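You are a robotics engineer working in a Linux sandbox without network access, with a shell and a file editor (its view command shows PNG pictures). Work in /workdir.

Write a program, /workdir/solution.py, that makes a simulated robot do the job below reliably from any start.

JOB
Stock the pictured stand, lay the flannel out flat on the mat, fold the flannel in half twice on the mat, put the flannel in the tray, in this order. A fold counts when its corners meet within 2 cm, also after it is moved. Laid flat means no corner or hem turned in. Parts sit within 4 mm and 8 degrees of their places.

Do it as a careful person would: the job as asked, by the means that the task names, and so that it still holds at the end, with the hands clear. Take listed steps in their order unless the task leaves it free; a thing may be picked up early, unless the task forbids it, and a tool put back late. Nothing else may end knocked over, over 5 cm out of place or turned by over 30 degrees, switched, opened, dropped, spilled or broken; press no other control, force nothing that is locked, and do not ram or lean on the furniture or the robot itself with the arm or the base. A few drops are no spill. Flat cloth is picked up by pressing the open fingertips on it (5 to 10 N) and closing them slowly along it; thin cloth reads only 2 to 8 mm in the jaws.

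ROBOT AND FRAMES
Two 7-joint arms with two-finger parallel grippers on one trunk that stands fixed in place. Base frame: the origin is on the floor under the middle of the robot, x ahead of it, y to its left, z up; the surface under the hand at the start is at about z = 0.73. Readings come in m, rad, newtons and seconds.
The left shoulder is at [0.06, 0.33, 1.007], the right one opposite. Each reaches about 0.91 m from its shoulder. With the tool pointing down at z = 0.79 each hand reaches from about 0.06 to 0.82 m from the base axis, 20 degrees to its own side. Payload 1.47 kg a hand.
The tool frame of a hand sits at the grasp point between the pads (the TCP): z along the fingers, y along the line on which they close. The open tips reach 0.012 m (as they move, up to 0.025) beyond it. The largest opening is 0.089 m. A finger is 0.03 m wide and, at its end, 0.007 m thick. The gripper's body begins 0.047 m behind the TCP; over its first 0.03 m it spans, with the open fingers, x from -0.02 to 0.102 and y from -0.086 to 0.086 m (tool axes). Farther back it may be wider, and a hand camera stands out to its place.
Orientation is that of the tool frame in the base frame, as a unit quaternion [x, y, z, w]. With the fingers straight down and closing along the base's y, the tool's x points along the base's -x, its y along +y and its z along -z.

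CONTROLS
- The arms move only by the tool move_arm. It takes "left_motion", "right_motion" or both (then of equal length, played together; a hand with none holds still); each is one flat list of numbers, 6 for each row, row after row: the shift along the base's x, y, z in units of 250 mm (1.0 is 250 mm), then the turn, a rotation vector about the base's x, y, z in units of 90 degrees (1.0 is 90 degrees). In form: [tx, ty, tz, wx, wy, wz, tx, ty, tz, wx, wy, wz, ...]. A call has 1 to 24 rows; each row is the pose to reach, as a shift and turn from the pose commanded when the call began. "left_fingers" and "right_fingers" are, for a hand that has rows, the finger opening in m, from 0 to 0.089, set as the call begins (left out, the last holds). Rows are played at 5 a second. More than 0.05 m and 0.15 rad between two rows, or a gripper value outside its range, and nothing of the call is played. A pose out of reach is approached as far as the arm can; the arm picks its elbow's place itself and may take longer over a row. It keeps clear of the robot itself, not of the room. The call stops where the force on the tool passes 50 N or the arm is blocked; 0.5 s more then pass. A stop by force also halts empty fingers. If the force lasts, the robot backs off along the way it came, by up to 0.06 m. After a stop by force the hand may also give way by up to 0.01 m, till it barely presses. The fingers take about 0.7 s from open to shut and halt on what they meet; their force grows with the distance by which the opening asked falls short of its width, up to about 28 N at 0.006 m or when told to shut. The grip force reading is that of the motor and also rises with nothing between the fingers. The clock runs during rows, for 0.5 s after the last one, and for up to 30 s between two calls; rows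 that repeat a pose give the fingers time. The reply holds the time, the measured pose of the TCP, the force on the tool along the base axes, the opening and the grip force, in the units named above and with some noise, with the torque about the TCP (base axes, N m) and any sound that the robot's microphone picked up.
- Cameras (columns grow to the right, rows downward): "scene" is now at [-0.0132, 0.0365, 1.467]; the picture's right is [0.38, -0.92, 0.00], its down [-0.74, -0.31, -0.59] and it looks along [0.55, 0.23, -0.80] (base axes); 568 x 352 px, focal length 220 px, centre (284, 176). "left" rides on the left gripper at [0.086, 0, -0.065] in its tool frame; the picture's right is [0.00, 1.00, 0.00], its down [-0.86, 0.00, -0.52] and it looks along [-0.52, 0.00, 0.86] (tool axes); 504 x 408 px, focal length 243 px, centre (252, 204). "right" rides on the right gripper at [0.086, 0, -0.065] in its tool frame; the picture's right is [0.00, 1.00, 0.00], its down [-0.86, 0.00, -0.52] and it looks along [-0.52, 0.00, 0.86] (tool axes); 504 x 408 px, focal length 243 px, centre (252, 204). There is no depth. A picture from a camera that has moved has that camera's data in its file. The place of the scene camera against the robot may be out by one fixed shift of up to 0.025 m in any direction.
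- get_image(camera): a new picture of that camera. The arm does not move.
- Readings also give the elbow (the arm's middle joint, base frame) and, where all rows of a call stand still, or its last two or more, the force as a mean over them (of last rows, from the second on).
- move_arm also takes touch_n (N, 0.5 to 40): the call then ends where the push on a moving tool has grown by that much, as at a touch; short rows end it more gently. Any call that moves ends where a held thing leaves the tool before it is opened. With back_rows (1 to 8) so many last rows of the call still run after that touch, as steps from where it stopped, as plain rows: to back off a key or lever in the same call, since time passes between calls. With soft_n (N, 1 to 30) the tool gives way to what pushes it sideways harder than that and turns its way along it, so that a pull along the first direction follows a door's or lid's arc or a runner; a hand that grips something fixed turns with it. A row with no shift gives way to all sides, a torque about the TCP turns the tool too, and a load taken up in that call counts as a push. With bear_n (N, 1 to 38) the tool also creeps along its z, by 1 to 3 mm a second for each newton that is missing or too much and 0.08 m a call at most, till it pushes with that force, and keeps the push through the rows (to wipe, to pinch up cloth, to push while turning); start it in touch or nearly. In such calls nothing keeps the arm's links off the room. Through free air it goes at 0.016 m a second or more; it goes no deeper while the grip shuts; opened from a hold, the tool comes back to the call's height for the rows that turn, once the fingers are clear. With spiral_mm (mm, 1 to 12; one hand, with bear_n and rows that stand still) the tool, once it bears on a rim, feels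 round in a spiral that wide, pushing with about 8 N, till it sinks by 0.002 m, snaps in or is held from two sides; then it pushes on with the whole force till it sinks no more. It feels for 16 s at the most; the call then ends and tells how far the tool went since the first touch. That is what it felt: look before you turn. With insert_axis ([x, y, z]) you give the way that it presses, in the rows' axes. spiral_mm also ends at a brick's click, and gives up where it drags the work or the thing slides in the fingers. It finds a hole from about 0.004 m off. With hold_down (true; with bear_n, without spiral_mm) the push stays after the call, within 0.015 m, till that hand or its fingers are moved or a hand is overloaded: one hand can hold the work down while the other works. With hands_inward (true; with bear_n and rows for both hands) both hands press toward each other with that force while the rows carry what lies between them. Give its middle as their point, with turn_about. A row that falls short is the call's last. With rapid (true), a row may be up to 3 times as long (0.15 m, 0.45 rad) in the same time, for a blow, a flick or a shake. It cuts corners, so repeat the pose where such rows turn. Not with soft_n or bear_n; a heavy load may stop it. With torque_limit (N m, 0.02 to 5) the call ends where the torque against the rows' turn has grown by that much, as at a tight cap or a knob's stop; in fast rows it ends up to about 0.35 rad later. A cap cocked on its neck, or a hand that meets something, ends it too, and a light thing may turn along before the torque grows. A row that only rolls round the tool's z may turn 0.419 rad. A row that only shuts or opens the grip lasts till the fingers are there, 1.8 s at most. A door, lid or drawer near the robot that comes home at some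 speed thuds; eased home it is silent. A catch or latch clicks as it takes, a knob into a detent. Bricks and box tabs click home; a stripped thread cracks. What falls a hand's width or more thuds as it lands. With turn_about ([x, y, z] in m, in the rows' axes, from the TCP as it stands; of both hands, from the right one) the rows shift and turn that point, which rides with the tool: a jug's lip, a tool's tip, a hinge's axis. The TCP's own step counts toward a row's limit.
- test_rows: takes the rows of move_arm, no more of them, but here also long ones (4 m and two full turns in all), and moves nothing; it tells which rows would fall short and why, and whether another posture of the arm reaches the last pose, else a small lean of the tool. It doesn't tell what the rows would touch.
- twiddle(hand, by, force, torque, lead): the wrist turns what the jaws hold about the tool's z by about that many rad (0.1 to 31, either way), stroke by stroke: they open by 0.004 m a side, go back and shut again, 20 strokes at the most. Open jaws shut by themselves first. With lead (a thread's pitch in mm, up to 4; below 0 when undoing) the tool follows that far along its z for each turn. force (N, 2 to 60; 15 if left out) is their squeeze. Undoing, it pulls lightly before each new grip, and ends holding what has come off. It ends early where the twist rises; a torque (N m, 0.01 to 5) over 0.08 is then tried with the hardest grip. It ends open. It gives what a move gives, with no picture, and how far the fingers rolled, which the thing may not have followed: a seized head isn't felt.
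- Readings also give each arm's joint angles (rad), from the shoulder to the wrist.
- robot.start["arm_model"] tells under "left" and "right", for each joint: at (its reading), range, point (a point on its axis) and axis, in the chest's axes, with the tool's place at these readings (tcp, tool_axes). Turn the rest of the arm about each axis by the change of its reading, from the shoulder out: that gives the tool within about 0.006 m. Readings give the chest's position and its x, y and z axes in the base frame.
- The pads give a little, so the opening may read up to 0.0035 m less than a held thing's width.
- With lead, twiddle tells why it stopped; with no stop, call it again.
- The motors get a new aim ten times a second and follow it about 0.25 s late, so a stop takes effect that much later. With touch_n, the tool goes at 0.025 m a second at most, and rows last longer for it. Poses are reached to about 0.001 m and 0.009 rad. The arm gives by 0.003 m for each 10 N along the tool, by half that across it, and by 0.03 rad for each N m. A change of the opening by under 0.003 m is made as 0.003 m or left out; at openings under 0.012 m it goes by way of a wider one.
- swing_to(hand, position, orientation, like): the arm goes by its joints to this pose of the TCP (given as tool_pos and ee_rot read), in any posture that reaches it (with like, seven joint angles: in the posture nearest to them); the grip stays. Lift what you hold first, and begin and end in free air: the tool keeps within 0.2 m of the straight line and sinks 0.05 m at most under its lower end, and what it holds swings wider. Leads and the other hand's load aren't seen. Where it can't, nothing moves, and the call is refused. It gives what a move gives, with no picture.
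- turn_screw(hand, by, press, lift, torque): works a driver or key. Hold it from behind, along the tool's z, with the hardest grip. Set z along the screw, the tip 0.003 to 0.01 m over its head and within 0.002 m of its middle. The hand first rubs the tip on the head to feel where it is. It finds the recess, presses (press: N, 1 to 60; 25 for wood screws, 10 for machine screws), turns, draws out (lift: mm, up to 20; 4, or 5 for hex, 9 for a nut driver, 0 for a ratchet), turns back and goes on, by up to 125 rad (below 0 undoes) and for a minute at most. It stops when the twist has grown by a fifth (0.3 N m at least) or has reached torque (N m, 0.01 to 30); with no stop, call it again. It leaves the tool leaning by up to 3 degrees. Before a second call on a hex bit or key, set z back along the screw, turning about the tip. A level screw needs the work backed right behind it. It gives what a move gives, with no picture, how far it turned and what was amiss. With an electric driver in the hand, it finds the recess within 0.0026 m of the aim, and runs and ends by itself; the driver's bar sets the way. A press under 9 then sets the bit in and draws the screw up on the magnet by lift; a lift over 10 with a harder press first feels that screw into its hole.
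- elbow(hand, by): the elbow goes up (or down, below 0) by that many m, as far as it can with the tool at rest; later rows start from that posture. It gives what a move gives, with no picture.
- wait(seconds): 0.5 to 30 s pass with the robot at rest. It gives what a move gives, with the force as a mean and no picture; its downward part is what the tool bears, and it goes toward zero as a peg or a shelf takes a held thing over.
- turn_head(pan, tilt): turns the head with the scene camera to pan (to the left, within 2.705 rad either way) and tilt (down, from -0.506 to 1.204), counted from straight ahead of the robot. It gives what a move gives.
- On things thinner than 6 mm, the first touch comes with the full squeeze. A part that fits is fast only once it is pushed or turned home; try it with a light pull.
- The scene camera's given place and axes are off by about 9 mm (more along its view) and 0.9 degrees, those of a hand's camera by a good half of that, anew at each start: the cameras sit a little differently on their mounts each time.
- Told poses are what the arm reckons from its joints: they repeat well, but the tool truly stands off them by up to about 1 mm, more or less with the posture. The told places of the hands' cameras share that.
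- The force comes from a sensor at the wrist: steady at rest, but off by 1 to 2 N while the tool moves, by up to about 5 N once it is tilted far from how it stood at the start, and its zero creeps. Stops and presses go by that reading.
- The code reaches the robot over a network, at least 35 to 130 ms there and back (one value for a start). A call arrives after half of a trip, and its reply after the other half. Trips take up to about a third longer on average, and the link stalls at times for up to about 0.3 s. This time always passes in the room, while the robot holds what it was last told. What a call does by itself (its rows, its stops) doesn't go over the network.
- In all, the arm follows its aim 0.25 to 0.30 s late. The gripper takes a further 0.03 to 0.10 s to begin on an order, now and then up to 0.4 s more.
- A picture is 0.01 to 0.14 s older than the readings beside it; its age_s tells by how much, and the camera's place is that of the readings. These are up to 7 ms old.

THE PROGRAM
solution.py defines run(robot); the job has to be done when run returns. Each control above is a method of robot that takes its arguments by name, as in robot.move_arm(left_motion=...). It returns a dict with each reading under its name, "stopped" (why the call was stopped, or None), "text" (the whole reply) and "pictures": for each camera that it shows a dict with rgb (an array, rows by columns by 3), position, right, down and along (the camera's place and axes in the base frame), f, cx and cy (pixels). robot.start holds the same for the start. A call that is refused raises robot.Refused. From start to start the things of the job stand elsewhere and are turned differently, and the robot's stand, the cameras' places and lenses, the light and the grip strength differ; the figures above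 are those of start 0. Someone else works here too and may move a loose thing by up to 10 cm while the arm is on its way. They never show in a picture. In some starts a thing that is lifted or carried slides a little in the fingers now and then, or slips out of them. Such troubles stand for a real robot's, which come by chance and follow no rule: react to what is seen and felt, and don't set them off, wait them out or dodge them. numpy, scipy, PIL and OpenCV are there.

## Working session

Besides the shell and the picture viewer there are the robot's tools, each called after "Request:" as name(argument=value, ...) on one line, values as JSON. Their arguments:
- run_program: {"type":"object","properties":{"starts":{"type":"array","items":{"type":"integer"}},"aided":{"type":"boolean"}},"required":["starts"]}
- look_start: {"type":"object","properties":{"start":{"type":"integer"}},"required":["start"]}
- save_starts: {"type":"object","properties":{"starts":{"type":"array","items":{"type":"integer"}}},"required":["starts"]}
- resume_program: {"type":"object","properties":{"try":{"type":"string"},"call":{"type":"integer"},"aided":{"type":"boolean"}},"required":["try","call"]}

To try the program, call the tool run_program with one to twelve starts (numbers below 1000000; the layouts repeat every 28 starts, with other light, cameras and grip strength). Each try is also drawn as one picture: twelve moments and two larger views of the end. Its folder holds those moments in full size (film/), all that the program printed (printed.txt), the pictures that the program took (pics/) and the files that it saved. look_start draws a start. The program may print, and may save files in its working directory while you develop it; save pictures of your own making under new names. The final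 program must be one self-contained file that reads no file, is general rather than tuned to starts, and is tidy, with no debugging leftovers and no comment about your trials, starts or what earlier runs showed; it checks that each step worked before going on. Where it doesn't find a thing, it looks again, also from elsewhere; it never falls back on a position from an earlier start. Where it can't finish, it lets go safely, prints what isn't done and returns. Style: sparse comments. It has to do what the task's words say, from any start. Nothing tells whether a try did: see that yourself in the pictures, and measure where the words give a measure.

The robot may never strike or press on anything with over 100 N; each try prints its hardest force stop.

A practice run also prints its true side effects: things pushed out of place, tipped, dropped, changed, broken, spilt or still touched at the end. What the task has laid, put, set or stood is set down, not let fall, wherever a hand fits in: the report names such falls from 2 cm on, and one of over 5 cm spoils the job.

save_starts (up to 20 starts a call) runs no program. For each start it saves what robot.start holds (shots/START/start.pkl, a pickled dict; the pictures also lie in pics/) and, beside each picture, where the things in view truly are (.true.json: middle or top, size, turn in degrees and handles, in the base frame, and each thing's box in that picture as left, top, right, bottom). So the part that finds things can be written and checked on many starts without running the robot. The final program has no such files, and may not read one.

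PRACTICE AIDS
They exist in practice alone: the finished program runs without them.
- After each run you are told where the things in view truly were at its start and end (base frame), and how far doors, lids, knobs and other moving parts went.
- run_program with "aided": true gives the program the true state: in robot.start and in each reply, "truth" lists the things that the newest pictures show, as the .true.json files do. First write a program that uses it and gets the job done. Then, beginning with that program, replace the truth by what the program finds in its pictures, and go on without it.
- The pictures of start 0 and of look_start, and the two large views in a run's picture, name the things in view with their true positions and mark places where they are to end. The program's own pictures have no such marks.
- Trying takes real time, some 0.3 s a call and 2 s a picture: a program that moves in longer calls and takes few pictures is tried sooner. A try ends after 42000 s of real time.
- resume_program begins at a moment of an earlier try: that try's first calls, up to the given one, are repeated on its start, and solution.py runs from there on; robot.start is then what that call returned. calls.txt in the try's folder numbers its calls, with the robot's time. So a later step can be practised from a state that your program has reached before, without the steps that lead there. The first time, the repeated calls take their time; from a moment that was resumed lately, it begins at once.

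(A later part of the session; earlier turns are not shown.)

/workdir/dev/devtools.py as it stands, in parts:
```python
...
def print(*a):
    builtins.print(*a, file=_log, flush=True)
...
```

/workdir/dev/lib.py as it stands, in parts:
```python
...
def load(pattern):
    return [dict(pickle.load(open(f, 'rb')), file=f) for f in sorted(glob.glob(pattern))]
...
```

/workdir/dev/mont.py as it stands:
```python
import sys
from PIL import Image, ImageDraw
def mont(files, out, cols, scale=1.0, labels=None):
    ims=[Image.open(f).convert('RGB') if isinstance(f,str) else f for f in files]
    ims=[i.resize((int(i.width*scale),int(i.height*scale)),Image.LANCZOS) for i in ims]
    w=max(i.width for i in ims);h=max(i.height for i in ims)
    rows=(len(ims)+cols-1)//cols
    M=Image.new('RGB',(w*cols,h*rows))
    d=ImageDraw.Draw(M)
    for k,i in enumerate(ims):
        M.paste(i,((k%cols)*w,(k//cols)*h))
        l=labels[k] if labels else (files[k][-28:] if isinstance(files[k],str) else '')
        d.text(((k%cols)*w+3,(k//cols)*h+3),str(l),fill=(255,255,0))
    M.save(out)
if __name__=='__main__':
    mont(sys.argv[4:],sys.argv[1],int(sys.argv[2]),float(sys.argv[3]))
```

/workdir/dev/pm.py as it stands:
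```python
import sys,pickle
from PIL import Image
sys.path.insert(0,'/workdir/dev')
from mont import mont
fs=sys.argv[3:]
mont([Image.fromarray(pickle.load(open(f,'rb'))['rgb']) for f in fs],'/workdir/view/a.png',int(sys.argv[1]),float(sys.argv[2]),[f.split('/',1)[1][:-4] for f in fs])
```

```bash
cd /workdir; cat src/30_stand.py
```

```text
# ---------------------------------------------------------------- stocking the stand

Grasp = namedtuple("Grasp", "pose width cost")
SURE = 0.6
LID_RISE = 0.005


def grasps(thing):
    """Ways of taking a thing by two opposite sides."""
    axes, size = thing.rot.as_matrix().T, thing.shape.size
    upper = np.argmax(np.abs(axes[:, 2]))
    top = axes[upper] * np.sign(axes[upper, 2])
    if thing.shape.form != "disc":
        sides = [(sign * axes[k], size[k]) for k in range(3) for sign in (-1, 1) if k != upper and size[k] < OPEN]
    elif upper == 2:
        sides = [(thing.rot.apply(vec(heading(a), 0)), size[0]) for a in np.arange(24) * PI / 12]
    else:
        top = unit(UP - axes[2] * axes[2, 2])
        sides = [(sign * np.cross(top, axes[2]), size[0]) for sign in (-1, 1)]
    pitches = (0, -0.2, 0.2, -0.4, 0.4) + ((-0.7, 0.7, -0.95, 0.95) if thing.tilt > 0.7 else ())
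    depths = [depth for depth in (0.024, 0.02, 0.016, 0.012, 0.0085, 0.006, 0.003) if 0.1 * size[upper] < depth < size[upper]]
    sides = [(across, width, 0.6 * abs(across[2])) for across, width in sides] + [
        (unit(across * [1, 1, 0]), width, 1 + 5 * abs(across[2])) for across, width in sides if 0.05 < abs(across[2]) < 0.35]
    for (across, width, cost), pitch, depth in itertools.product(sides, pitches, depths):
        along = Rot.from_rotvec(across * pitch).apply(-unit(top - across * (top @ across)))
        p = thing.p + top * (size[upper] / 2 - depth) - along * tip_reach(width)
        pose = Pose.of(p, Rot.from_matrix(np.column_stack([np.cross(across, along), across, along])), azimuth("left", p) - PI)
        yield Grasp(pose, width, cost + 2 * abs(pitch) + 1.2 * np.log(depths[0] / depth))


def gripped(thing, pose):
    """A thing in the tool's frame, once the pads have squared it up."""
    held = thing.inside(pose)
    axes = held.rot.as_matrix().T
    across = axes[np.argmax(np.abs(axes[:, 1]))]
    if thing.shape.form == "disc":
        across = unit([0, 1, 0] - axes[2] * axes[2, 1])
    return Thing(thing.shape, held.p * [1, 0, 1], Rot.from_rotvec(np.cross(across, [0, np.sign(across[1]), 0])) * held.rot)


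def twins(thing):
    """The turns in which a thing takes up the same room."""
    count = 24 if thing.shape.form == "disc" else {STAND: 1, BLOCK: 2, ROUGE: 4}[thing.shape]
    flips = [Rot.identity()] + ([Rot.from_rotvec([PI, 0, 0])] if thing.shape is ROUGE else [])
    return [Thing(thing.shape, thing.p, thing.rot * turned(2 * PI * k / count) * flip) for k in range(count) for flip in flips]


def carrying(held, target):
    """The tool pose that brings a held thing to a target."""
    rot = target.rot * held.rot.inv()
    p = target.p - rot.apply(held.p)
    return Pose.of(p, rot, azimuth("left", p) - PI)


def slant_between(a, b):
    return np.arccos(min(1.0, abs(a.axis @ b.axis) if a.shape is ROUGE else a.axis @ b.axis))


class Stocker:
    """Puts the parts into the stand with the left hand."""

    def __init__(self, bench):
        self.bench, self.rig, self.seated = bench, bench.rig, {}
        self.held, self.width, self.shunned = None, 0.0, []

    # ---- seeing

    def note_stand(self, stand):
        self.bench.note(stand)
        for part in self.seated.values():
            self.bench.note(part.carried_by(stand))

    def seat(self, shape):
        """Where a part belongs."""
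        if shape is LID:
            tin = self.bench[TIN]
            return Thing(LID, tin.point(UP * ((TIN.size[2] - LID.size[2]) / 2 + LID_RISE)), self.bench[STAND].rot)
        z = STAND.size[2] / 2 - POCKET_DEPTH + shape.size[2] / 2
        return Thing(shape, (POCKET_X[shape.name], 0, z), Rot.identity()).carried_by(self.bench[STAND])

    def close_views(self, place, height):
        yaw = self.rig.aim["left"].yaw
        turn = 1.1 if yaw - azimuth("left", place) < -2.6 else -1.1
        return [self.bench.view_of("left", place, height, yaw + extra, 0.4) for extra in (0, turn)]

    def search(self, shape, views, middle, size):
        if shape is STAND:
            return find_stand(views, middle, size)
        views = [view.without(self.bench[other] for other in self.seated if other is not shape) for view in views]
        found, before = find_part(shape, views, middle, size), self.bench[shape].p
        in_shadow = [fit_part(shape, views, before, lean) for lean in (0.28, 0.45) if found.score < 0.75]
        return best_of([found] + [thing for thing in in_shadow if thing.score > SURE and norm(thing.p - before) < 0.008])

    def inspect(self, shape):
        """Finds a thing afresh from close by; where it is gone, looks for it from higher up and from other sides."""
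        bench, place = self.bench, self.bench[shape].p
        for attempt in range(6):
            views = self.close_views(place, 0.25 if shape is STAND else 0.2)
            thing = self.search(shape, views, place, 0.34)
            dbg("inspect", shape.name, thing.score, against_truth(thing))
            if thing.score > SURE and norm((thing.p - place)[:2]) < 0.045:
                self.note_stand(thing) if shape is STAND else bench.note(thing)
                return thing, views
            if thing.score <= SURE:
                spots = [place[:2]] + [bench[BOARD].p[:2] + [x, y - 0.1 * (attempt // 2)] for x, y in ((0.1, 0), (-0.08, 0))]
                views = [bench.view_of("left", spot, 0.34, -0.5 - k - attempt % 3, 0.2) for k, spot in enumerate(spots)]
                thing = self.search(shape, views, bench[BOARD].p - [0, 0.1 * (attempt // 2), 0], 0.7)
            place = thing.p if thing.score > 0.3 else place
        raise Trouble(f"the {shape.name} was not found")

    def in_hand(self, view):
        """Measures how the held thing sits in the fingers; False if it is not seen there."""
        pose, view = self.rig.pose("left"), view.masked(view.blank())
        tool = np.kron(np.eye(2), pose.rot.as_matrix())
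        trust = tool @ np.diag([2e5, 2e5, 2e5, 3e4, 50, 3e4]) @ tool.T
        best = fit(self.held.carried_by(pose), [view], (5, 4, 3, 2, 2, 1.5), trust)
        if best.score < 0.75:
            slides = [Thing(self.held.shape, self.held.p + [x, 0, z], Rot.from_rotvec([0, pitch, 0]) * self.held.rot)
                      for x, z, pitch in grid((-0.005, 0, 0.005), (0, 0.005, 0.01), (-0.3, -0.15, 0, 0.15, 0.3))]
            other = best_of(fit(slide.carried_by(pose), [view], (8, 6, 4, 3, 2, 1.5), trust) for slide in slides)
            best = other if other.score > best.score + 0.05 else best
        dbg("in hand", best.shape.name, best.score, (best.inside(pose).p - self.held.p) * 1000, against_truth(best))
        if best.score > 0.45:
            self.held = best.inside(pose)
        return best.score > 0.45

    def check_stand(self, view):
        """Measures the stand again; False if it is no longer about there."""
        load = [self.held.carried_by(self.rig.pose("left"))] if self.held else []
        view = view.without(load + [self.bench[shape] for shape in self.seated])
        stand = fit(self.bench[STAND], [view], (8, 6, 4, 3, 2, 2, 1.5), np.diag([1e3, 1e3, 1e6, 1e5, 1e5, 10]))
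        dbg("check stand", stand.score, (stand.p - self.bench[STAND].p) * 1000, against_truth(stand))
        if stand.score > SURE:
            self.note_stand(stand)
        return stand.score > SURE

    def sits(self, shape, views):
        """Whether the pictures show the top of a part where it belongs."""
        seat, others = self.seat(shape), [self.bench[other] for other in self.seated if other is not shape]
        top = Shape(shape.name, shape.form, shape.size, 0, shape.edges[shape.edges[:, 2] > (-1 if shape is LID else 0)])
        nearer = [view.without(thing for thing in others if thing.shape is not TIN and norm(thing.p - view.eye) < norm(seat.p - view.eye)) for view in views]
        seen = fit(Thing(top, seat.p, seat.rot), nearer, (5, 4, 3, 2, 1.5), np.diag([1e5, 1e5, 1e6, 3e3, 3e3, 100]))
        dbg("sits", shape.name, seen.score, (seen.p - seat.p) * 1000, np.degrees(slant_between(seen, seat)), against_truth(seat))
        return seen.score > 0.5 and norm(seen.p - seat.p) < 0.004 and slant_between(seen, seat) < 0.12

    # ---- planning

    def strain(self, pose, width, shape, play):
        """How awkward a pose with the fingers round a thing is; None if the hand does not fit or reach there."""
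        skip = [shape] + ([TIN] if shape is LID and norm(pose.p - self.bench[TIN].p) < 0.05 else [])
        gap = min(OPEN, width + play)
        if not within_reach("left", pose) or self.bench.hand_room(pose, gap, width, skip=skip) < 0:
            return None
        room = self.bench.hand_room(pose, gap, width, skip=skip + [BOARD, STAND], floor=0)
        failed = sum(norm(pose.p - other.p) < 0.02 and (pose.rot * other.rot.inv()).magnitude() < 0.35 for other in self.shunned)
        return 2 * failed + (1 - rises(room, 0, 0.015)) + (1 - rises(wrist_slack("left", pose), 0.3, 0.8)) + 2 * (1 - rises(reach_slack("left", pose), 0, 0.04))

    def placing(self, held, width, targets, start, most_lean):
        """The easiest pose that sets a held thing on one of the targets, with its cost and that target."""
        options = [(carrying(held, target), target) for target in targets]
        options = sorted(((0.25 * abs(pose.yaw - start.yaw) + 2 * norm(pose.lean), pose, target) for pose, target in options
                          if norm(pose.lean) < most_lean), key=lambda option: option[0])
        best = (np.inf, None, None)
        for cost, pose, target in options:
            if cost > best[0]:
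                break
            strain = self.strain(pose, width, held.shape, 0.01)
            if strain is not None and cost + strain < best[0]:
                best = (cost + strain, pose, target)
        return best

    def rate(self, thing, targets, most_lean):
        """The cost of the easiest grasp that also allows setting the thing on one of the targets, and that grasp."""
        yaw, best = self.rig.aim["left"].yaw, (np.inf, None)
        ranked = sorted((grasp._replace(cost=grasp.cost + 0.08 * abs(grasp.pose.yaw - yaw)) for grasp in grasps(thing)), key=lambda grasp: grasp.cost)
        for grasp in ranked:
            if grasp.cost > best[0]:
                break
            strain = self.strain(grasp.pose, grasp.width, thing.shape, 0.014)
            if strain is not None and grasp.cost + strain < best[0]:
                cost = grasp.cost + strain + self.placing(gripped(thing, grasp.pose), grasp.width, targets, grasp.pose, most_lean)[0]
                best = min(best, (cost, grasp), key=lambda option: option[0])
        return best

    def plan(self, thing):
        """A grasp, and the places to set the part on first if it cannot go straight into the stand."""
        seat = self.seat(thing.shape)
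        grasp, places = self.rate(thing, twins(seat), 0.45)[1] if slant_between(thing, seat) < 0.7 else None, None
        if grasp is None:
            places = self.free_places(thing.shape, thing.p)
            grasp = self.rate(thing, places, 1.0)[1]
        if grasp is None and thing.tilt > 0.7:
            places = self.halfway_places(places)
            grasp = self.rate(thing, places, 1.0)[1]
        if grasp is None:
            raise Trouble(f"there is no room to grip the {thing.shape.name}")
        return grasp, places

    def free_places(self, shape, near):
        """A part upright in all turns on the most open spot of the board."""
        board = self.bench[BOARD]
        spots = board.point(grid(np.arange(-0.12, 0.121, 0.01), np.arange(-0.06, 0.061, 0.01), [0.005 + shape.size[2] / 2]))
        room = np.min([thing.distance(spots) for other, thing in self.bench.things.items() if other not in (shape, BOARD, MAT)], 0)
        spot = spots[np.argmax(np.minimum(room, 0.07) - 0.1 * norm(spots - near))]
        return [twin for yaw in ([0] if shape.form == "disc" else np.arange(4) * PI / 8) for twin in twins(Thing(shape, spot, turned(yaw)))]

    def halfway_places(self, upright):
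        """The ways of laying a part on its side from which it can most easily be stood up on one of these places."""
        shape, spot = upright[0].shape, upright[0].p
        falls = [Rot.from_rotvec(PI / 2 * axis) for axis in np.eye(3)[:2 if shape is BLOCK else 1]]
        places = [settled(shape, turned(yaw) * fall, spot, BOARD_TOP) for yaw in np.arange(12) * PI / 6 for fall in falls]
        costs = [self.rate(place, upright, 1.0)[0] for place in places]
        return [twin for place, cost in zip(places, costs) if cost < min(costs) + 1.5 for twin in twins(place)]

    def firm_place(self, stand):
        """The nearest place off the mat where the board bears the stand under all its pockets; None if it had best stay."""
        bench, board, options = self.bench, self.bench[BOARD], []
        for x, y, turn in grid(np.arange(-0.13, 0.131, 0.01), np.arange(-0.07, 0.071, 0.01), np.arange(-1.6, 1.61, 0.2)):
            place = Thing(STAND, vec(board.point([x, y, 0])[:2], BOARD_TOP + STAND.size[2] / 2), turned(stand.yaw + turn))
            shift = norm((place.p - stand.p)[:2])
            options.append((shift + 0.06 * abs(turn) + 0.04 * (shift > 0.046 or abs(turn) > 0.5), place))
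        best = (self.in_the_way(stand) - 0.04 if self.is_firm(stand) else np.inf, None)
        for cost, place in sorted(options, key=lambda option: option[0]):
            if cost > best[0]:
                break
            if self.is_firm(place, 0.004):
                hull = place.hull()
                room = min(bench[shape].distance(hull).min() for shape in PARTS)
                cost += 3 * max(0, 0.035 - room) + self.in_the_way(place)
                if room > 0.008 and cost < best[0] and self.rate(stand, [place], 0.45)[1]:
                    best = (cost, place)
        return best[1]

    def in_the_way(self, stand):
        return 6 * max(0, self.bench[MAT].inset(stand.hull()).max() - 0.012)

    def is_firm(self, stand, margin=0.0):
        feet = stand.point([(-0.08, -0.015, 0), (-0.08, 0.015, 0), (0.08, -0.01, 0), (0.08, 0.01, 0)])
        borne = self.bench[BOARD].inset(feet).min() > margin or stand.p[2] < BOARD_TOP + 0.004
        return stand.tilt < 0.03 and borne and norm((feet - SHOULDER["left"])[:, :2]).max() < 0.67 - 2 * margin

    # ---- handling

    def holds(self):
        if self.held and self.rig.gap("left") < self.width - 0.007:
            self.bench.note(self.held.carried_by(self.rig.pose("left")))
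            self.held = None
        return self.held is not None

    def take(self, thing, views, grasp):
        """Grips a thing, after a last look at it from just above."""
        rig, gap = self.rig, min(OPEN, grasp.width + 0.014)
        if not self.bench.travel("left", grasp.pose.backed(0.045), fingers=min(OPEN, gap + 0.02)):
            self.shunned.append(grasp.pose)
            return False
        view = rig.look("left")
        seen = fit(thing, [view], (6, 4, 3, 2), np.diag([1e5, 1e5, 1e7, 1e3, 1e3, 10]))
        dbg("last look", seen.score, (seen.p - thing.p) * 1000, against_truth(seen))
        if seen.score < 0.5 or norm(seen.p - thing.p) > 0.004:
            return False
        thing, held = fit(thing, views + [view], (3, 2, 1.5), RESTING if thing.level else LOOSE), thing.inside(grasp.pose)
        pose = carrying(held, thing)
        rig.go("left", pose.backed(0.028), fingers=gap, rest=2)
        if not rig.go("left", pose, step=0.004, rest=2, touch_n=5) and norm(rig.pose("left").p - pose.p) > 0.003:
            self.shunned.append(grasp.pose)
            rig.go("left", grasp.pose.backed(0.045))
            return False
        rig.stay("left", 2, fingers=grasp.width + 0.004)
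        rig.stay("left", 3, fingers=grasp.width - 0.012)
        dbg("gripped", rig.gap("left"), rig.force("left"))
        if abs(rig.gap("left") - grasp.width) > 0.007:
            rig.stay("left", 2, fingers=gap)
            rig.go("left", pose.backed(0.045))
            return False
        self.held, self.width = gripped(thing, rig.pose("left")), rig.gap("left")
        rig.go("left", pose.moved(0.012 * UP), step=0.004, rest=2)
        return self.holds()

    def release(self):
        pose = self.rig.pose("left")
        thing = self.bench.note(self.held.carried_by(pose))
        self.rig.stay("left", 3, fingers=self.width + 0.011)
        self.held = None
        self.rig.go("left", pose.backed(0.03), pose.backed(0.03).moved(0.02 * UP), step=0.012, rest=2)
        return thing

    def lower(self, pose, past):
        """Lowers the held thing toward a pose till it is borne. Returns how far above the pose it stopped."""
        self.rig.go("left", pose.moved(-past * UP), step=max(0.0013, past / 40), rest=1, touch_n=3)
        return self.rig.pose("left").p[2] - pose.p[2]

    def set_down(self, targets):
        """Sets the held thing on one of the targets, or as it is where it is if none can be reached."""
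        rig = self.rig
        if self.held.shape is not STAND:
            self.in_hand(rig.look("left"))
        pose = self.placing(self.held, self.width, targets, rig.aim["left"], 1.0)[1]
        if pose is None:
            load = self.held.carried_by(rig.aim["left"])
            shift = vec((targets[0].p - load.p)[:2], BOARD_TOP - load.hull()[:, 2].min())
            pose = rig.aim["left"].moved(shift)
        arrived = self.bench.travel("left", pose.moved(0.012 * UP), self.held)
        if self.holds():
            self.lower(pose if arrived else rig.pose("left"), 0.015 if arrived else 0.15)
            self.release()

    def let_go(self):
        """Sets whatever the hand still holds on a free spot of the board."""
        if self.holds():
            self.set_down(self.free_places(self.held.shape, self.rig.pose("left").p))

    def aim_at(self, shape):
        return self.placing(self.held, self.width, twins(self.seat(shape)), self.rig.aim["left"], 0.5)[1]

    def hover(self, shape):
        """Holds the part beside its place and measures both in one picture. Returns whether both were seen."""
        bench, pose = self.bench, self.aim_at(shape)
        if pose is None:
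            return False
        spots = [pose.moved(vec(ahead * heading(pose.yaw), up)) for ahead in (0.05, 0.025, 0) for up in np.arange(0.022, 0.07, 0.006)]
        for spot in spots:
            points = spot.point(np.vstack([hand_points(round(self.width, 3), 0), self.held.hull()]))
            if within_reach("left", spot) and bench.room(points, [shape]) > 0.006:
                bench.travel("left", spot, self.held)
                break
        if not self.holds():
            return False
        view = self.rig.look("left")
        return self.in_hand(view) and self.check_stand(view)

    def line_up(self, shape, depth):
        """Brings the part just over its place, correcting for slides. Returns the pose that seats it."""
        for attempt in range(3):
            pose, before = self.aim_at(shape), self.held
            if pose is None:
                return None
            above = pose.moved(self.bench[STAND].axis * (depth + 0.004))
            if attempt == 0:
                self.bench.travel("left", above, self.held)
            if not (self.rig.settle("left", above) and self.holds() and self.in_hand(self.rig.look("left"))):
                return None
            if norm(self.held.p - before.p) < 0.001 and slant_between(self.held, before) < 0.03:
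                self.held = before
                return pose
        return None

    def insert(self, shape):
        """Sinks the held part into its pocket, or the lid onto the tin, feeling for the way in if it meets the rim."""
        rig, depth = self.rig, LID.size[2] - LID_RISE if shape is LID else POCKET_DEPTH
        pose = self.hover(shape) and self.line_up(shape, depth)
        if not pose:
            return False
        left = self.lower(pose, 0.004)
        dbg("lowered", shape.name, left, rig.force("left"))
        if left > 0.0035:
            rig.stay("left", 2, bear_n=10, spiral_mm=4, insert_axis=(-self.bench[STAND].axis).tolist())
            left = rig.pose("left").p[2] - pose.p[2]
            dbg("spiral", left, rig.sounds)
        if left > 0.0035:
            rig.go("left", rig.pose("left").moved(0.02 * UP), step=0.005, rest=2)
            return False
        if self.holds():
            self.release()
        self.seated[shape] = self.seat(shape).inside(self.bench[STAND])
        self.note_stand(self.bench[STAND])
        view = rig.look("left")
        if self.check_stand(view) and self.sits(shape, [view]) or self.sits(shape, self.inspect(STAND)[1]):
            return True
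        del self.seated[shape]
        return False

    def press_lid(self):
        """Presses the middle of the lid with the shut fingertips till it snaps home."""
        rig = self.rig
        for attempt in range(3):
            if "snap" in rig.sounds:
                return True
            if attempt and not self.sits(LID, self.inspect(STAND)[1]):
                return False
            top, yaw = self.bench[LID].point(UP * LID.size[2] / 2), rig.aim["left"].yaw
            poses = [Pose.by_point(top, yaw + turn, lean * unit((top - SHOULDER["left"])[:2])) for lean, turn in grid((0, 0.15, 0.3), (0, 1, -1, 2, -2))]
            pose = next((pose for pose in poses if self.strain(pose, 0.0, LID, 0.0) is not None), poses[0])
            if self.bench.travel("left", pose.moved(0.015 * UP), fingers=0):
                rig.go("left", pose.moved(-0.006 * UP), step=0.002, rest=1, touch_n=4)
                dbg("lid touch", rig.pose("left").p[2] - pose.p[2])
                for force in (15, 24, 29, 34, 38, 38):
                    if "snap" not in rig.sounds:
                        rig.stay("left", 5, bear_n=force, insert_axis=[0, 0, -1])
                        dbg("press", force, rig.pose("left").p[2] - pose.p[2], rig.force("left"), rig.sounds)
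                rig.go("left", pose.moved(0.03 * UP), step=0.01, rest=2)
        return "snap" in rig.sounds or self.sits(LID, self.inspect(STAND)[1])

    def steady_stand(self):
        """A stand that hangs over the board's edge would rock or be in the flannel's way, so it is set further onto the board."""
        for _ in range(4):
            stand, views = self.inspect(STAND)
            place = self.firm_place(stand)
            if place is None:
                return
            dbg("moving stand", place.p - stand.p, place.yaw - stand.yaw)
            if self.take(stand, views, self.rate(stand, [place], 0.45)[1]):
                self.set_down([place])

    def stock(self, shape):
        for _ in range(9):
            self.bench.unwind("left")
            thing, views = self.inspect(shape)
            grasp, places = self.plan(thing)
            dbg("grasp", shape.name, not places, grasp.pose.p, grasp.pose.yaw, grasp.pose.lean, grasp.width, grasp.cost)
            if not self.take(thing, views, grasp):
                continue
            if places:
                self.set_down(places)
                continue
            self.rig.sounds = ""
            if self.insert(shape):
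                if shape is not LID or self.press_lid():
                    return
                del self.seated[LID]
            self.let_go()
            self.inspect(STAND)
        raise Trouble(f"the {shape.name} could not be put into its place")

    def run(self):
        self.steady_stand()
        for _ in range(3):
            for shape in PARTS:
                if shape not in self.seated:
                    self.stock(shape)
            views = self.inspect(STAND)[1]
            self.seated = {shape: part for shape, part in self.seated.items() if shape is TIN or self.sits(shape, views)}
            if len(self.seated) == len(PARTS):
                return
        raise Trouble("the parts do not stay in their places")
```

```bash
cd /workdir; sed -n 40,75p runs/048_start321/log.txt | cut -c1-220; ls runs/048_start321/*.pkl | sed -n 30,75p | xargs -n1 basename | tr '\n' ' '
```

```text
in hand lid 0.8517845164946288 [-0.129  -0.26   -0.1373] [[ 0.7 -0.1 -0.2] t0.2/0]
lowered lid 0.0005228115382367449 [0.2 0.4 0.5]
check stand 0.9364710090082162 [0.1579 0.0148 0.3526] [[ 0.4 -0.1 -0.7] t0.1/0 y0.4]
sits lid 0.8388623961252034 [-0.2894  0.5161  0.3689] 0.2663760846952583 [[ 0.7 -0.8 -1.3] t0.1/0]
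lid touch -0.00022306881457967442
press 15 -0.0020230688145796982 [-4.68 -1.6  13.1 ] heard: snap
inspect block 0.8885812082532124 [[-0.7  0.5 -0.9] t20.5/20 y0.9]
grasp block True [0.2425 0.6558 0.7794] -3.9151240273713372 [-0.0373  0.0216] 0.05 1.3701899308452676
last look 0.8461758671522145 [0.0102 0.0907 0.0023] [[-0.7  0.6 -0.9] t20.9/20 y0.8]
gripped 0.0493 [ 0.09 -0.13  0.28]
inspect stand 0.8127496880339685 [[-0.5  0.2 -0.2] t0.0/0 y0.4]
inspect block 0.46363905893576096 [[-1.1 -5.7 -6.3] t11.2/87 y17.3]
inspect block 0.43143475245536855 [[ -2.  -11.3  -9.7] t9.5/87 y9.6]
inspect block 0.496881399863425 [[ 0.  -2.9 -4.8] t0.0/87 y9.8]
inspect block 0.5349261059341456 [[-0.8 -2.6 -5.4] t0.0/87 y11.4]
inspect block 0.3882146188316843 [[ -0.2 -12.2  -5.6] t0.0/87 y8.9]
inspect block 0.5058454101410578 [[-0.4 -3.2 -5.2] t0.0/87 y9.5]
The stand is not fully stocked: the block was not found.
Traceback (most recent call last):
  File "solution.py", line 2121, in run
    worker.run()
    ~~~~~~~~~~^^
  File "solution.py", line 2212, in _stocked
    _stock(self); print('STOCKED t=%.0f' % self.rig.now['t'])
    ~~~~~~^^^^^^
  File "solution.py", line 1313, in run
    self.stock(shape)
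    ~~~~~~~~~~^^^^^^^
  File "solution.py", line 1291, in stock
    thing, views = self.inspect(shape)
                   ~~~~~~~~~~~~^^^^^^^
  File "solution.py", line 993, in inspect
    raise Trouble(f"the {shape.name} was not found")
<run_path>.Trouble: the block was not found

tray 0.5456137528059752 [[-3.3  0.3 -0. ] t0.0/0 y-0.1]
p104_left_view_of.pkl p107_left_take.pkl p115_left_hover.pkl p121_left_line_up.pkl p125_left_insert.pkl p133_left_view_of.pkl p136_left_view_of.pkl p139_left_take.pkl p149_left_view_of.pkl p152_left_view_of.pkl p155_left_view_of.pkl p158_left_view_of.pkl p161_left_view_of.pkl p164_left_view_of.pkl p167_left_view_of.pkl p170_left_view_of.pkl p173_left_view_of.pkl p176_left_view_of.pkl p179_left_view_of.pkl p182_left_view_of.pkl p185_left_view_of.pkl p188_left_view_of.pkl p191_left_view_of.pkl p194_left_view_of.pkl p197_left_view_of.pkl p200_left_view_of.pkl p203_left_view_of.pkl p207_left_view_of.pkl p210_left_view_of.pkl p213_left_view_of.pkl p216_left_view_of.pkl p219_left_view_of.pkl p222_left_view_of.pkl p225_left_view_of.pkl p228_left_view_of.pkl p231_left_view_of.pkl p234_left_view_of.pkl p237_left_view_of.pkl p240_left_view_of.pkl p243_left_view_of.pkl p249_right_view_of.pkl p268_left_view_of.pkl p271_left_view_of.pkl p274_left_view_of.pkl p279_right_take_tip.pkl p287_right_dbgshut.pkl 
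```

```bash
cd /workdir; sed -n 183,215p runs/048_start310/log.txt | cut -c1-200; python3 - <<'E'
import pickle,glob
last=None
for f in sorted(glob.glob('/workdir/runs/048_start310/p*.pkl')):
    t=pickle.load(open(f,'rb'))['truth'].get('tray')
    if t:
        c=(t.get('centre') or t.get('top'),t.get('yaw'))
        if c!=last: print(f.split('/')[-1],c)
        last=c
E
sed -n 60,70p runs/048_start310/log.txt | cut -c1-200
```

```text
near right [-13.2937   5.749 ] c2[5, 67, 1]
  aloft right 0.5
  shut [0.0044]
shut open 0.41 top 0.772  own 539,70,21 247,30,17 529,-11,20 423,20,1 [] []
pinch True ['right'] [0.0039]
near left [-3.5831 -6.7028] c0[-7, -77, 22]
  aloft left 0.7
  shut [0.0052]
shut open 0.39 top 0.772  own 539,68,21 249,36,17 525,-12,19 422,23,1 [array([ 0.5274, -0.0609,  0.7355])] [0.0039]
pinch True ['left'] [0.0039]
stretched 0.19304032310998476 0.3193920991620729 0.0039 0.0016
hang open 0.11 top 1.073  own 653,289,305 651,228,45 689,-8,243 679,187,188 [array([0.6664, 0.357 , 1.0372]), array([0.6661, 0.0435, 1.044 ])] [0.0039, 0.0016]
outline 0.594 uneven 145.2 [0.3328 0.3211] open 0.58 top 0.761  own 219,316,4 495,289,1 366,13,19 392,234,13
STEP lay the flannel out flat -> 0 t=863
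spot [-0.0187  0.0048] Spot(middle=array([0.4307, 0.1999]), way=array([-1.,  0.]), run_up=np.float64(0.0685487050848046))
choose 3.57 [('right', array([0.3688, 0.0039]), np.float64(-2.15), np.True_, 'c2[-3, 9, 19]'), ('left', array([0.5112, 0.2724]), np.float64(-2.01), np.True_, 'c1[-16, 17, 1]')]
!! 569 ['raise_elbow', 'hover'] ['right hand out of reach, approached as far as the arm can: row 1']
elbow right 0.062358660153043345 [0.11, -0.2201, 1.2789] [1.365, 0.253, -0.522, 2.241, 0.225, 0.695, -0.312]
near right [-10.1346   1.0845] c2[7, 8, 19]
  aloft right 6.8
  aloft right -1.4
  shut [0.0317]
shut open 0.55 top 0.762  own 218,317,7 494,288,1 336,31,25 389,237,18 [] []
pinch True ['right'] [0.0304]
near left None c1[-18, 15, 1]
  aloft left 0.2
  shut [0.0029]
shut open 0.54 top 0.773  own 218,318,7 493,294,8 329,33,38 390,236,14 [array([0.339 , 0.0307, 0.748 ])] [0.0304]
pinch True ['left'] [0.0029]
stretched 0.2804222357541703 0.3032374420761916 0.0029 0.0296
hang open 0.09 top 1.069  own 691,379,21 667,374,315 653,47,327 642,60,27 [array([0.6666, 0.3493, 1.0375]), array([0.6666, 0.0505, 1.0433])] [0.0029, 0.0291]
outline 0.968 uneven 22.2 [0.3402 0.3377] open 0.94 top 0.754  own 596,373,6 274,378,18 265,52,3 573,53,14
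STEP lay the flannel out flat -> 0 t=931
p003_left_survey.pkl ([0.437, -0.099, 0.741], -80.0)
p260_right_view_of.pkl ([0.436, -0.139, 0.741], -90.0)
p533_right_dbgshut.pkl ([0.423, -0.151, 0.741], -85.0)
p537_left_take_tip.pkl ([0.422, -0.154, 0.741], -83.0)
p550_left_dbghang.pkl ([0.491, 0.058, 0.741], -89.0)
p580_right_dbgshut.pkl ([0.465, 0.066, 0.741], -94.0)
p584_left_take_tip.pkl ([0.463, 0.065, 0.741], -94.0)
p643_right_dbgshut.pkl ([0.438, 0.066, 0.741], -94.0)
p648_left_dbghang.pkl ([0.473, 0.071, 0.741], -95.0)
inspect rouge 0.9116127472271992 [[ 0.2 -0.1  0.9] t0.0/180 y-0.1]
grasp rouge True [0.3612 0.4179 0.797 ] -2.6022580963695634 [0. 0.] 0.022 0.09589482666980223
last look 0.8868981111352213 [ 0.2892 -0.0336 -0.0101] [[ 0.5 -0.1  0.9] t0.2/180 y0.2]
gripped 0.0221 [-0.08  0.16  0.15]
in hand rouge 0.8444199031541144 [-0.6918 -0.0364  1.3886] [[-0.9 -1.1 -1.9] t0.8/179 y0.2]
check stand 0.16288588214339653 [-0.2068 -0.0469 -0.0092] [[-20.2  65.   -0.6] t0.2/0 y-10.5]
in hand rouge 0.850887392159669 [-0.1777  0.0402 -0.0118] [[ 0.  -1.3 -1.9] t0.9/179 y0.2]
inspect stand 0.7320409474355738 [[-1.2  0.1  0.1] t0.0/0 y-0.3]
inspect stand 0.7145675388224559 [[-0.8 -0.4 -0.3] t0.0/0 y-0.3]
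inspect rouge 0.9027721979335732 [[-0.6 -0.2  0.3] t0.0/180 y0.3]
grasp rouge True [0.3684 0.4798 0.7964] -2.351397155976003 [ 0. -0.] 0.022 0.0873637102132893
```

```bash
cd /workdir; ls runs/048_start310/p4[5-9]*.pkl | xargs -n1 basename | tr '\n' ' '; python3 dev/pm.py 3 1.0 runs/048_start321/p139_left_take.pkl runs/048_start321/p155_left_view_of.pkl runs/048_start321/p158_left_view_of.pkl $(ls runs/048_start310/p4[6-9]*left_take_tip.pkl | head -1) $(ls runs/048_start310/p4[6-9]*left_dbgshut.pkl | head -1) runs/048_start310/p580_right_dbgshut.pkl; sed -n 140,146p runs/048_start321/trace.txt | cut -c1-330
```

```text
p453_left_dbgshut.pkl p458_left_take_tip.pkl p470_left_dbgshut.pkl p475_left_take_tip.pkl p483_left_dbgshut.pkl p491_right_take_tip.pkl p499_right_dbgshut.pkl 140 take<stock<run move_arm t=193.6 {'left_fingers': 0.064} | l [0.2442, 0.6555, 0.8077] F[0.45, 0.06, -0.41] g0.064/0.1 J[-0.1, -0.0, -0.9, 2.6, -0.1, 0.6, -1.7] 
141 take<stock<run move_arm t=196.2 {'touch_n': 5} | l [0.2425, 0.6552, 0.7793] F[0.2, -0.07, -0.17] g0.064/0.1 J[-0.2, 0.1, -0.9, 2.6, 0.1, 0.5, -1.9] 
142 take<stock<run move_arm t=197.6 {'left_fingers': 0.054000000000000006} | l [0.2425, 0.6551, 0.7793] F[0.22, -0.12, -0.15] g0.0541/0.1 J[-0.2, 0.1, -0.9, 2.6, 0.1, 0.5, -1.9] 
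143 take<stock<run move_arm t=199.0 {'left_fingers': 0.038000000000000006} | l [0.2425, 0.6552, 0.7794] F[0.09, -0.13, 0.28] g0.0493/27.9 J[-0.2, 0.1, -0.9, 2.6, 0.1, 0.5, -1.9] 
144 take<stock<run move_arm t=200.6 {} | l [0.2421, 0.6558, 0.7911] F[0.18, 0.04, -0.62] g0.0493/28.0 J[-0.1, 0.1, -0.9, 2.6, -0.0, 0.5, -1.8] 
145 can_play<travel<hover test_rows  ['every row is in reach']
146 travel<hover<insert move_arm t=202.0 {} | l [0.2762, 0.6395, 0.85] F[0.4, 0.2, -0.4] g0.0381/0.0 J[-0.1, -0.2, -0.9, 2.5, -0.3, 0.7, -1.4] ['stopped in row 4 (left hand): the held thing left the tool; the commanded pose is now the measured one']
```

```bash
cd /workdir; cat src/25_shape.py
```

```text
# ---------------------------------------------------------------- rigid things

def line(a, b, face, other_face, rounding=0.0, spacing=0.003):
    """Samples of an edge; each row holds a point, the tangent, the normals of the two faces, the rounding and whether it is sunken."""
    a, b = np.asarray(a, float), np.asarray(b, float)
    count = max(2, round(norm(b - a) / spacing))
    return np.array([vec(a + (b - a) * (k + 0.5) / count, unit(b - a), face, other_face, rounding, 0) for k in range(count)])


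def ring(z, radius, cap, wall=1.0, x=0.0):
    return np.array([vec(vec(x, 0) + radius * heading(a), z, left_of(heading(a)), 0, cap * UP, wall * heading(a), 0, 0, wall < 0)
                     for a in np.arange(0, 2 * PI, 0.003 / radius)])


def frame(z, size, cap, wall=1.0, x=0.0, **options):
    corners = np.array([[1, 1], [-1, 1], [-1, -1], [1, -1]]) * np.asarray(size) / 2 + [x, 0]
    return np.vstack([line(vec(a, z), vec(b, z), cap * UP, vec(wall * left_of(unit(a - b)), 0), **options)
                      for a, b in zip(corners, np.roll(corners, -1, 0))])


def posts(low, high, size, **options):
    return np.vstack([line(vec(corner * size / 2, low), vec(corner * size / 2, high), (corner[0], 0, 0), (0, corner[1], 0), **options)
                      for corner in grid((-1, 1), (-1, 1))])


class Shape:
    """A box, disc, rim or tent with the edges that pictures show of it; berth is the room that a hand leaves it."""

    def __init__(self, name, form, size, berth, *edges):
        self.name, self.form, self.size, self.berth, self.edges = name, form, np.array(size), berth, np.vstack(edges)


POCKET_X = {"tin": -0.056, "block": 0.009, "rouge": 0.0675}
POCKET_DEPTH = 0.014
STAND = Shape("stand", "box", (0.19, 0.08, 0.022), 0.0015,
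              frame(0.011, (0.19, 0.08), 1, spacing=0.005), ring(0.011, 0.0265, 1, 0, POCKET_X["tin"]),
              frame(0.011, (0.0355, 0.0515), 1, 0, POCKET_X["block"]), frame(0.011, (0.0235, 0.0235), 1, 0, POCKET_X["rouge"]))
TIN = Shape("tin", "disc", (0.052, 0.052, 0.032), 0.003,
            ring(0.016, 0.0245, 1), ring(0.011, 0.023, 1, -1), ring(0.0083, 0.026, 0), ring(-0.0157, 0.0255, -1))
LID = Shape("lid", "disc", (0.055, 0.055, 0.011), 0.003, ring(0.0056, 0.0255, 1), ring(-0.0055, 0.027, -1))
BLOCK = Shape("block", "box", (0.034, 0.05, 0.038), 0.003,
              frame(0.0137, (0.0245, 0.0407), 1, rounding=0.004), posts(-0.008, 0.0137, (0.0245, 0.0407), rounding=0.004),
              frame(-0.019, (0.034, 0.0497), -1), frame(-0.011, (0.032, 0.05), 0))
ROUGE = Shape("rouge", "box", (0.022, 0.022, 0.055), 0.003,
              frame(0.027, (0.0213, 0.0213), 1), frame(-0.027, (0.0213, 0.0213), -1), posts(-0.027, 0.027, (0.0213, 0.0213)))
BOARD = Shape("board", "box", (0.33, 0.21, 0.01), 0.001, frame(0.005, (0.33, 0.21), 1, spacing=0.005))
MAT = Shape("mat", "box", (0.41, 0.44, 0.0), 0.0, frame(0, (0.41, 0.44), 1, spacing=0.005))
TRAY = Shape("tray", "rim", (0.235, 0.235, 0.022), 0.003, frame(0.011, (0.235, 0.235), 1, spacing=0.005))
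LEAFLET = Shape("leaflet", "tent", (0.193, 0.42, 0.265), 0.009, frame(-0.1325, (0.193, 0.42), 1))
PARTS = (TIN, LID, BLOCK, ROUGE)


class Thing:
    """A shape with the place of its middle and its turn; score is the share of its edges that the pictures showed."""

    def __init__(self, shape, p, rot, score=0.0):
        self.shape, self.p, self.rot, self.score = shape, np.array(p, float), rot, score

    @property
    def axis(self):
        return self.rot.apply(UP)

    @property
    def tilt(self):
        return np.arccos(np.clip(self.axis[2], -1, 1))

    @property
    def level(self):
        return np.abs(self.rot.as_matrix()[2]).max() > 0.99999

    @property
    def yaw(self):
        return angle_of(self.rot.apply([1, 0, 0]))

    def point(self, local):
        return self.p + self.rot.apply(local)

    def local(self, points):
        return self.rot.apply(points - self.p, inverse=True)

    def inside(self, other):
        """This thing in the frame of a pose or of another thing."""
        return Thing(self.shape, other.rot.apply(self.p - other.p, inverse=True), other.rot.inv() * self.rot, self.score)

    def carried_by(self, other):
        return Thing(self.shape, other.point(self.p), other.rot * self.rot, self.score)

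    def hull(self):
        if self.shape.form == "disc":
            return self.point([vec(heading(a), z) * self.shape.size / 2 for a in np.arange(16) * PI / 8 for z in (-1, 1)])
        return self.point(grid(np.linspace(-1, 1, 9 if self.shape is STAND else 3), (-1, 0, 1), (-1, 1)) * self.shape.size / 2)

    def distance(self, points):
        """How far points are from the surface; below 0 inside."""
        local, half = self.local(points), self.shape.size / 2
        over = np.abs(local) - half
        if self.shape.form == "disc":
            over = np.column_stack([norm(local[:, :2]) - half[0], over[:, 2]])
        elif self.shape.form == "rim":
            over = np.column_stack([np.abs(over[:, :2].max(1) + 0.006) - 0.006, over[:, 2]])
        elif self.shape.form == "tent":
            over[:, 0] += (local[:, 2] + half[2]) * half[0] / (2 * half[2])
        return norm(np.maximum(over, 0)) + np.minimum(over.max(1), 0)

    def inset(self, places):
        """How far places lie inside the outline of a level box; below 0 outside."""
        places = np.atleast_2d(places)[:, :2]
        return np.min(self.shape.size[:2] / 2 - np.abs(self.local(np.insert(places, 2, self.p[2], 1))[:, :2]), 1)

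    def edges_in(self, view):
        """The points of the edges that a view shows, their pixels and the ways across them in the picture."""
        turn, edges = self.rot.as_matrix().T, self.shape.edges
        sight = turn @ (view.eye - self.p) - edges[:, :3]
        front = np.column_stack([np.sum(sight * edges[:, k:k + 3], 1) > 0 for k in (6, 9)])
        keep = np.select([edges[:, 12] > 0, edges[:, 13] > 0], [front[:, 0] != front[:, 1], front.all(1)], front.any(1))
        edges, sight = edges[keep], sight[keep]
        out = np.cross(edges[:, 3:6], sight)
        out *= (np.sign(np.sum(out * (edges[:, 6:9] + edges[:, 9:12]), 1)) / (norm(out) + 1e-9))[:, None]
        points = self.p + (edges[:, :3] + edges[:, 12:13] * out) @ turn
        pixels = view.project(points)
        along = view.project(points + 1e-4 * edges[:, 3:6] @ turn) - pixels
        keep = view.shows(pixels)
        return points[keep], pixels[keep], (along[:, ::-1] * [1, -1] / (norm(along)[:, None] + 1e-12))[keep]


# ---------------------------------------------------------------- finding them by their edges

LOOSE = np.diag([1e3] * 3 + [10] * 3)
LEVEL = np.diag([1e3, 1e3, 1e10, 1e8, 1e8, 10])
RESTING = np.diag([1e3, 1e3, 1e6, 1e8, 1e8, 10])


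def nearest_edges(view, pixels, across, span):
    """How far off the likeliest edge lies across each pixel, and how clear it is (0 to 1)."""
    steps = np.arange(-span - 1, span + 1.1, 0.5)
    profile = sample(view.smooth, pixels[:, None] + across[:, None] * steps[:, None])
    slope = norm(profile[:, 2:] - profile[:, :-2]) / profile.mean((1, 2))[:, None]
    clear = slope / (slope + 0.1)
    crests = (slope[:, 1:-1] >= slope[:, 2:]) & (slope[:, 1:-1] >= slope[:, :-2])
    best = np.argmax(crests * clear[:, 1:-1] * np.exp(-0.7 * (steps[2:-2] / span) ** 2), 1)
    rows = np.arange(len(best))
    before, top, after = (slope[rows, best + k] for k in range(3))
    fraction = np.clip((after - before) / (2 * (2 * top - before - after) + 1e-9), -0.5, 0.5)
    return steps[best + 2] + 0.5 * fraction, crests[rows, best] * clear[rows, best + 1]


def fit(thing, views, spans=(6, 5, 4, 3, 2, 2, 1.5), trust=LOOSE):
    """Moves a thing till its edges lie on those of the pictures; trust (6 x 6) holds it to where it starts."""
    first = thing
    for span in spans:
        rows, misses, weights = [], [], []
        for view in views:
            points, pixels, across = thing.edges_in(view)
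            if len(points) < 5:
                continue
            miss, clear = nearest_edges(view, pixels, across, span)
            pull = np.column_stack([across * view.f, np.sum(across * (view.centre - pixels), 1)]) @ view.axes.T
            pull /= ((points - view.eye) @ view.axes[:, 2])[:, None]
            rows.append(np.hstack([pull, np.cross(points - thing.p, pull)]))
            misses.append(miss)
            weights.append(clear)
        if not rows:
            return Thing(thing.shape, thing.p, thing.rot)
        rows, misses, weights = np.vstack(rows), np.hstack(misses), np.hstack(weights)
        strayed, step = vec(thing.p - first.p, (thing.rot * first.rot.inv()).as_rotvec()), np.zeros(6)
        for _ in range(3):
            weighted = rows.T * weights ** 2 / (1 + ((misses - rows @ step) / (0.35 * span)) ** 2)
            step = np.linalg.solve(weighted @ rows + trust, weighted @ misses - trust @ strayed)
        score = np.sum(rises(weights, 0.15, 0.5) * np.exp(-0.6 * (misses - rows @ step) ** 2)) / (len(weights) + 6)
        thing = Thing(thing.shape, thing.p + step[:3], Rot.from_rotvec(step[3:]) * thing.rot, score)
    return thing


def best_of(things):
    return max(things, key=lambda thing: thing.score)


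def peaks(values, count, apart):
    """The pixels of the highest local maxima."""
    rows, cols = np.nonzero(values == ndimage.maximum_filter(values, apart))
    return np.column_stack([cols, rows])[np.argsort(-values[rows, cols])[:count]]


def mean_on(plan, views, images):
    """The mean of the views' images on a plan; what only one view shows counts less."""
    drawn = [plan.draw(view, image) for view, image in zip(views, images)]
    shown = np.maximum(sum(seen for _, seen in drawn), min(1.5, len(views)))
    return (sum(image * seen for image, seen in drawn) / shown).astype(np.float32)


def edge_field(plan, views):
    """Edges on a plan as complex numbers: the size is how clear they are, the angle twice their normal's."""
    field = 0
    for view in views:
        image, seen = plan.draw(view, np.log(view.smooth))
        rise_y, rise_x = (cv2.Sobel(image, -1, *order) / 8 for order in ((1, 0), (0, 1)))
        way = np.sum((rise_x + 1j * rise_y) ** 2, 2)
        field = field + ndimage.binary_erosion(seen) * way / (np.abs(way) + 0.04 ** 2)
    return ndimage.gaussian_filter(field, 1.0).astype(np.complex64)


def sweep(shape, z, views, middle, size, yaws, count):
    """The likeliest places of a level shape whose first edge is at height z."""
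    plan = Plan(middle, size, 0.003, z)
    field, reach, found = edge_field(plan, views), int(norm(shape.size) / 2 / plan.cell) + 1, []
    for yaw in yaws:
        points, tangents = (turned(yaw).apply(shape.edges[:, k:k + 3]) for k in (0, 3))
        stamp = np.zeros((2 * reach + 1,) * 2, np.complex64)
        stamp[tuple(np.round(reach - points[:, :2] / plan.cell).astype(int).T)] = -(tangents[:, 0] + 1j * tangents[:, 1]) ** 2
        match = sum(cv2.filter2D(part(field).copy(), -1, part(stamp).copy(), borderType=cv2.BORDER_CONSTANT) for part in (np.real, np.imag))
        row, col = np.unravel_index(match.argmax(), match.shape)
        found.append(Thing(shape, vec(plan.place([col, row]), z - shape.edges[0, 2]), turned(yaw), match.max()))
    return sorted(found, key=lambda thing: -thing.score)[:count]


def find_level(shape, views, middle, yaws):
    guesses = sweep(shape, TABLE + shape.size[2], views, middle, 0.8, yaws, 3)
    return best_of(fit(guess, views, (4, 3, 2, 2), LEVEL) for guess in guesses)


def find_mat(views):
    """The mat lies square to the table and is cooler in colour than the wood round it."""
    plan = Plan((0.47, 0.2), 0.9, 0.003)
    warmth = mean_on(plan, views, [view.tones[..., 1:].sum(2) for view in views])
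    inner, middle, outer = (cv2.boxFilter(warmth, -1, tuple(round(side / plan.cell) + band for side in MAT.size[1::-1]), normalize=False)
                            for band in (-8, 0, 8))
    place = plan.place(peaks(outer - 2 * middle + inner, 1, 3)[0])
    return fit(Thing(MAT, vec(place, TABLE), Rot.identity()), views, (4, 3, 2, 2), LEVEL)


def find_stand(views, middle, size):
    tried = []
    for view in views:
        for guess in sweep(STAND, BOARD_TOP + 0.02, [view], middle, size, np.arange(0, 2 * PI, PI / 30), 2):
            guess = fit(guess, [view], (6, 4, 3, 2), np.diag([1e3, 1e3, 1e6, 1e4, 100, 10]))
            tried.append(fit(guess, views))
    stand = best_of(tried)
    return stand if stand.tilt > 0.03 else fit(Thing(STAND, stand.p, turned(stand.yaw)), views, (2, 2, 1.5), RESTING)


def likeness(shape, view):
    """How much each pixel has the colour of a part or of the leaflet's paper (0 to 1)."""
    bright, red, green = view.tones.transpose(2, 0, 1)
    if shape is LID:
        return rises(-red, 0.1, 0.35)
    if shape is ROUGE:
        return rises(red - 0.5 * green, 0.35, 0.55) * rises(green, -0.2, -0.05)
    light = rises(bright - np.median(bright), 0.1, 0.55)
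    if shape is BLOCK:
        return light * rises(green, 0.18, 0.33) * rises(-red, -0.45, -0.33)
    return light * rises(-green, -0.38, -0.26) * rises(green, -0.15, -0.05) * rises(-np.abs(red - 0.1), -0.3, -0.18)


def attitudes(shape, lean):
    """The ways in which a part may lie level, and those in which it may be propped on an edge."""
    upright = [turned(a) for a in np.arange(1 if shape.form == "disc" else 3 if shape is ROUGE else 6) * PI / 6]
    falls = {ROUGE: [(0, 1)], TIN: [(0, 1), (0, 2)], BLOCK: [(0, 1), (1, 0), (0, 2)], LID: []}[shape] if shape is ROUGE or lean > 0.4 else []
    fallen = [turned(a) * Rot.from_rotvec(PI / 2 * vec(axis, 0)) for axis in falls for a in np.arange(8 if shape is ROUGE else 16) * PI / 8]
    leans = [Rot.from_rotvec(lean * vec(heading(a + lean), 0)) for a in np.arange(6) * PI / 3]
    return upright + fallen, upright + (fallen if shape is ROUGE else [lean * rot for lean in leans for rot in upright])


def settled(shape, rot, place, floor):
    thing = Thing(shape, vec(place[:2], 0), rot)
    return Thing(shape, vec(place[:2], floor - thing.hull()[:, 2].min()), rot)


def middle_of(views, colours, spot, radius):
    """Where the sight lines to the middles of a patch of colour meet."""
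    for _ in range(4):
        normal, pulled = 0.02 * np.outer(UP, UP) + 1e-6 * np.eye(3), 0.02 * spot[2] * UP + 1e-6 * spot
        for view, colour in zip(views, colours):
            offsets = grid(*[np.linspace(-1, 1, 21)] * 2)
            pixels = view.project(spot) + offsets * view.f * radius / norm(spot - view.eye)
            weights = sample(colour, pixels[None])[0] * view.shows(pixels) * (norm(offsets) < 1) + 1e-6
            ray = unit(view.rays(weights @ pixels / weights.sum()))
            across = (np.eye(3) - np.outer(ray, ray)) * min(1, weights.mean() / 0.1)
            normal, pulled = normal + across, pulled + across @ view.eye
        spot = np.linalg.solve(normal, pulled)
    return spot


def fit_part(shape, views, spot, lean):
    """The best fit of a part near a spot: level on the table or the board, unless it clearly fits better otherwise."""
    level, propped = attitudes(shape, lean)
    flats = [fit(settled(shape, rot, spot, floor), views, (8, 6, 4, 3, 2), RESTING) for rot in level for floor in (TABLE, BOARD_TOP)]
    flat = fit(max(flats, key=lambda thing: thing.score - 0.08 * (thing.tilt > 2)), views, (3, 2, 2, 1.5), RESTING)
    free = best_of(fit(Thing(shape, spot - rot.apply(coloured_point(shape)), rot), views, (6, 5, 4, 3, 2)) for rot in propped)
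    free = best_of(fit(guess, views, (3, 2, 2, 1.5)) for guess in (free, flat))
    differs = norm(free.p - flat.p) > 0.005 or np.abs(free.rot.as_matrix()[2]).max() < 0.997
    return free if differs and free.score > flat.score + 0.04 else flat


def coloured_point(shape):
    return vec(0, 0, 0.012 if shape is TIN else 0)


def find_part(shape, views, middle, size):
    """The best fit of a part at the spots that have its colour."""
    colours = [likeness(shape, view) for view in views]
    plan = Plan(middle, size, 0.003, BOARD_TOP + shape.size[2] * 0.5)
    heat = mean_on(plan, views, colours)
    heat = cv2.GaussianBlur(heat, (0, 0), 3.5) - cv2.GaussianBlur(heat, (0, 0), 12)
    tried = []
    for lean, (col, row) in itertools.product((0.28, 0.45), peaks(heat, 4, 15)):
        if tried and (heat[row, col] < 0.4 * heat.max() or best_of(tried).score > 0.75 and lean > 0.4):
            continue
        spot = middle_of(views, colours, vec(plan.place([col, row]), plan.z), 0.036)
        near = sorted((view for view in views if view.shows(view.project(spot))), key=lambda view: norm(view.eye - spot))[:3]
        guess = fit_part(shape, near, spot, lean)
        inside = guess.point(coloured_point(shape) + grid((-0.007, 0.007), (-0.007, 0.007), (0,)))
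        coloured = [sample(colour, view.project(inside)[None]).mean() for view, colour in zip(views, colours) if view in near]
        guess.score *= rises(np.mean(coloured or [0]), -0.2, 0.4) * (-0.015 < guess.hull()[:, 2].min() - TABLE < 0.06)
        tried.append(guess)
    return best_of(tried)


def find_leaflet(views, near=None):
    """The leaflet, from the foot of its bright front; near is where it is expected, if anywhere."""
    plan = Plan((0.62, 0.2), 1.0, 0.005)
    paper, found = mean_on(plan, views, [likeness(LEAFLET, view) for view in views]), []
    offsets = -plan.cell * grid(np.arange(-55, 56), np.arange(-55, 56))
    possible = norm(plan.places - near.point([-LEAFLET.size[0] / 2, 0, 0])[:2]) < 0.035 if near else 1
    for yaw in np.arange(-0.6, 0.6, 0.03):
        ahead, aside = offsets @ heading(yaw), np.abs(offsets @ left_of(heading(yaw)))
        front = (ahead > 0) & (ahead < 0.03) & (aside < 0.21)
        stamp = np.where(front, 1.0, -0.7 * ((np.abs(ahead) < 0.03) & (aside < 0.25))).reshape(111, 111)
        match = possible * cv2.filter2D(paper, -1, (stamp / front.sum()).astype(np.float32), borderType=cv2.BORDER_CONSTANT)
        row, col = np.unravel_index(match.argmax(), match.shape)
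        middle = plan.place([col, row]) + heading(yaw) * (LEAFLET.size[0] / 2 - 0.003)
        found.append(Thing(LEAFLET, vec(middle, TABLE + LEAFLET.size[2] / 2), turned(yaw), match.max()))
    return best_of(found)


def find_wall(views, board):
    """The y of the wall at the table's left end."""
    plan = Plan((0.5, board.hull()[:, 1].max() + 0.3), 0.56, 0.003)
    return plan.place([np.argmax(-edge_field(plan, views).real.sum(0)), 0])[1]
```

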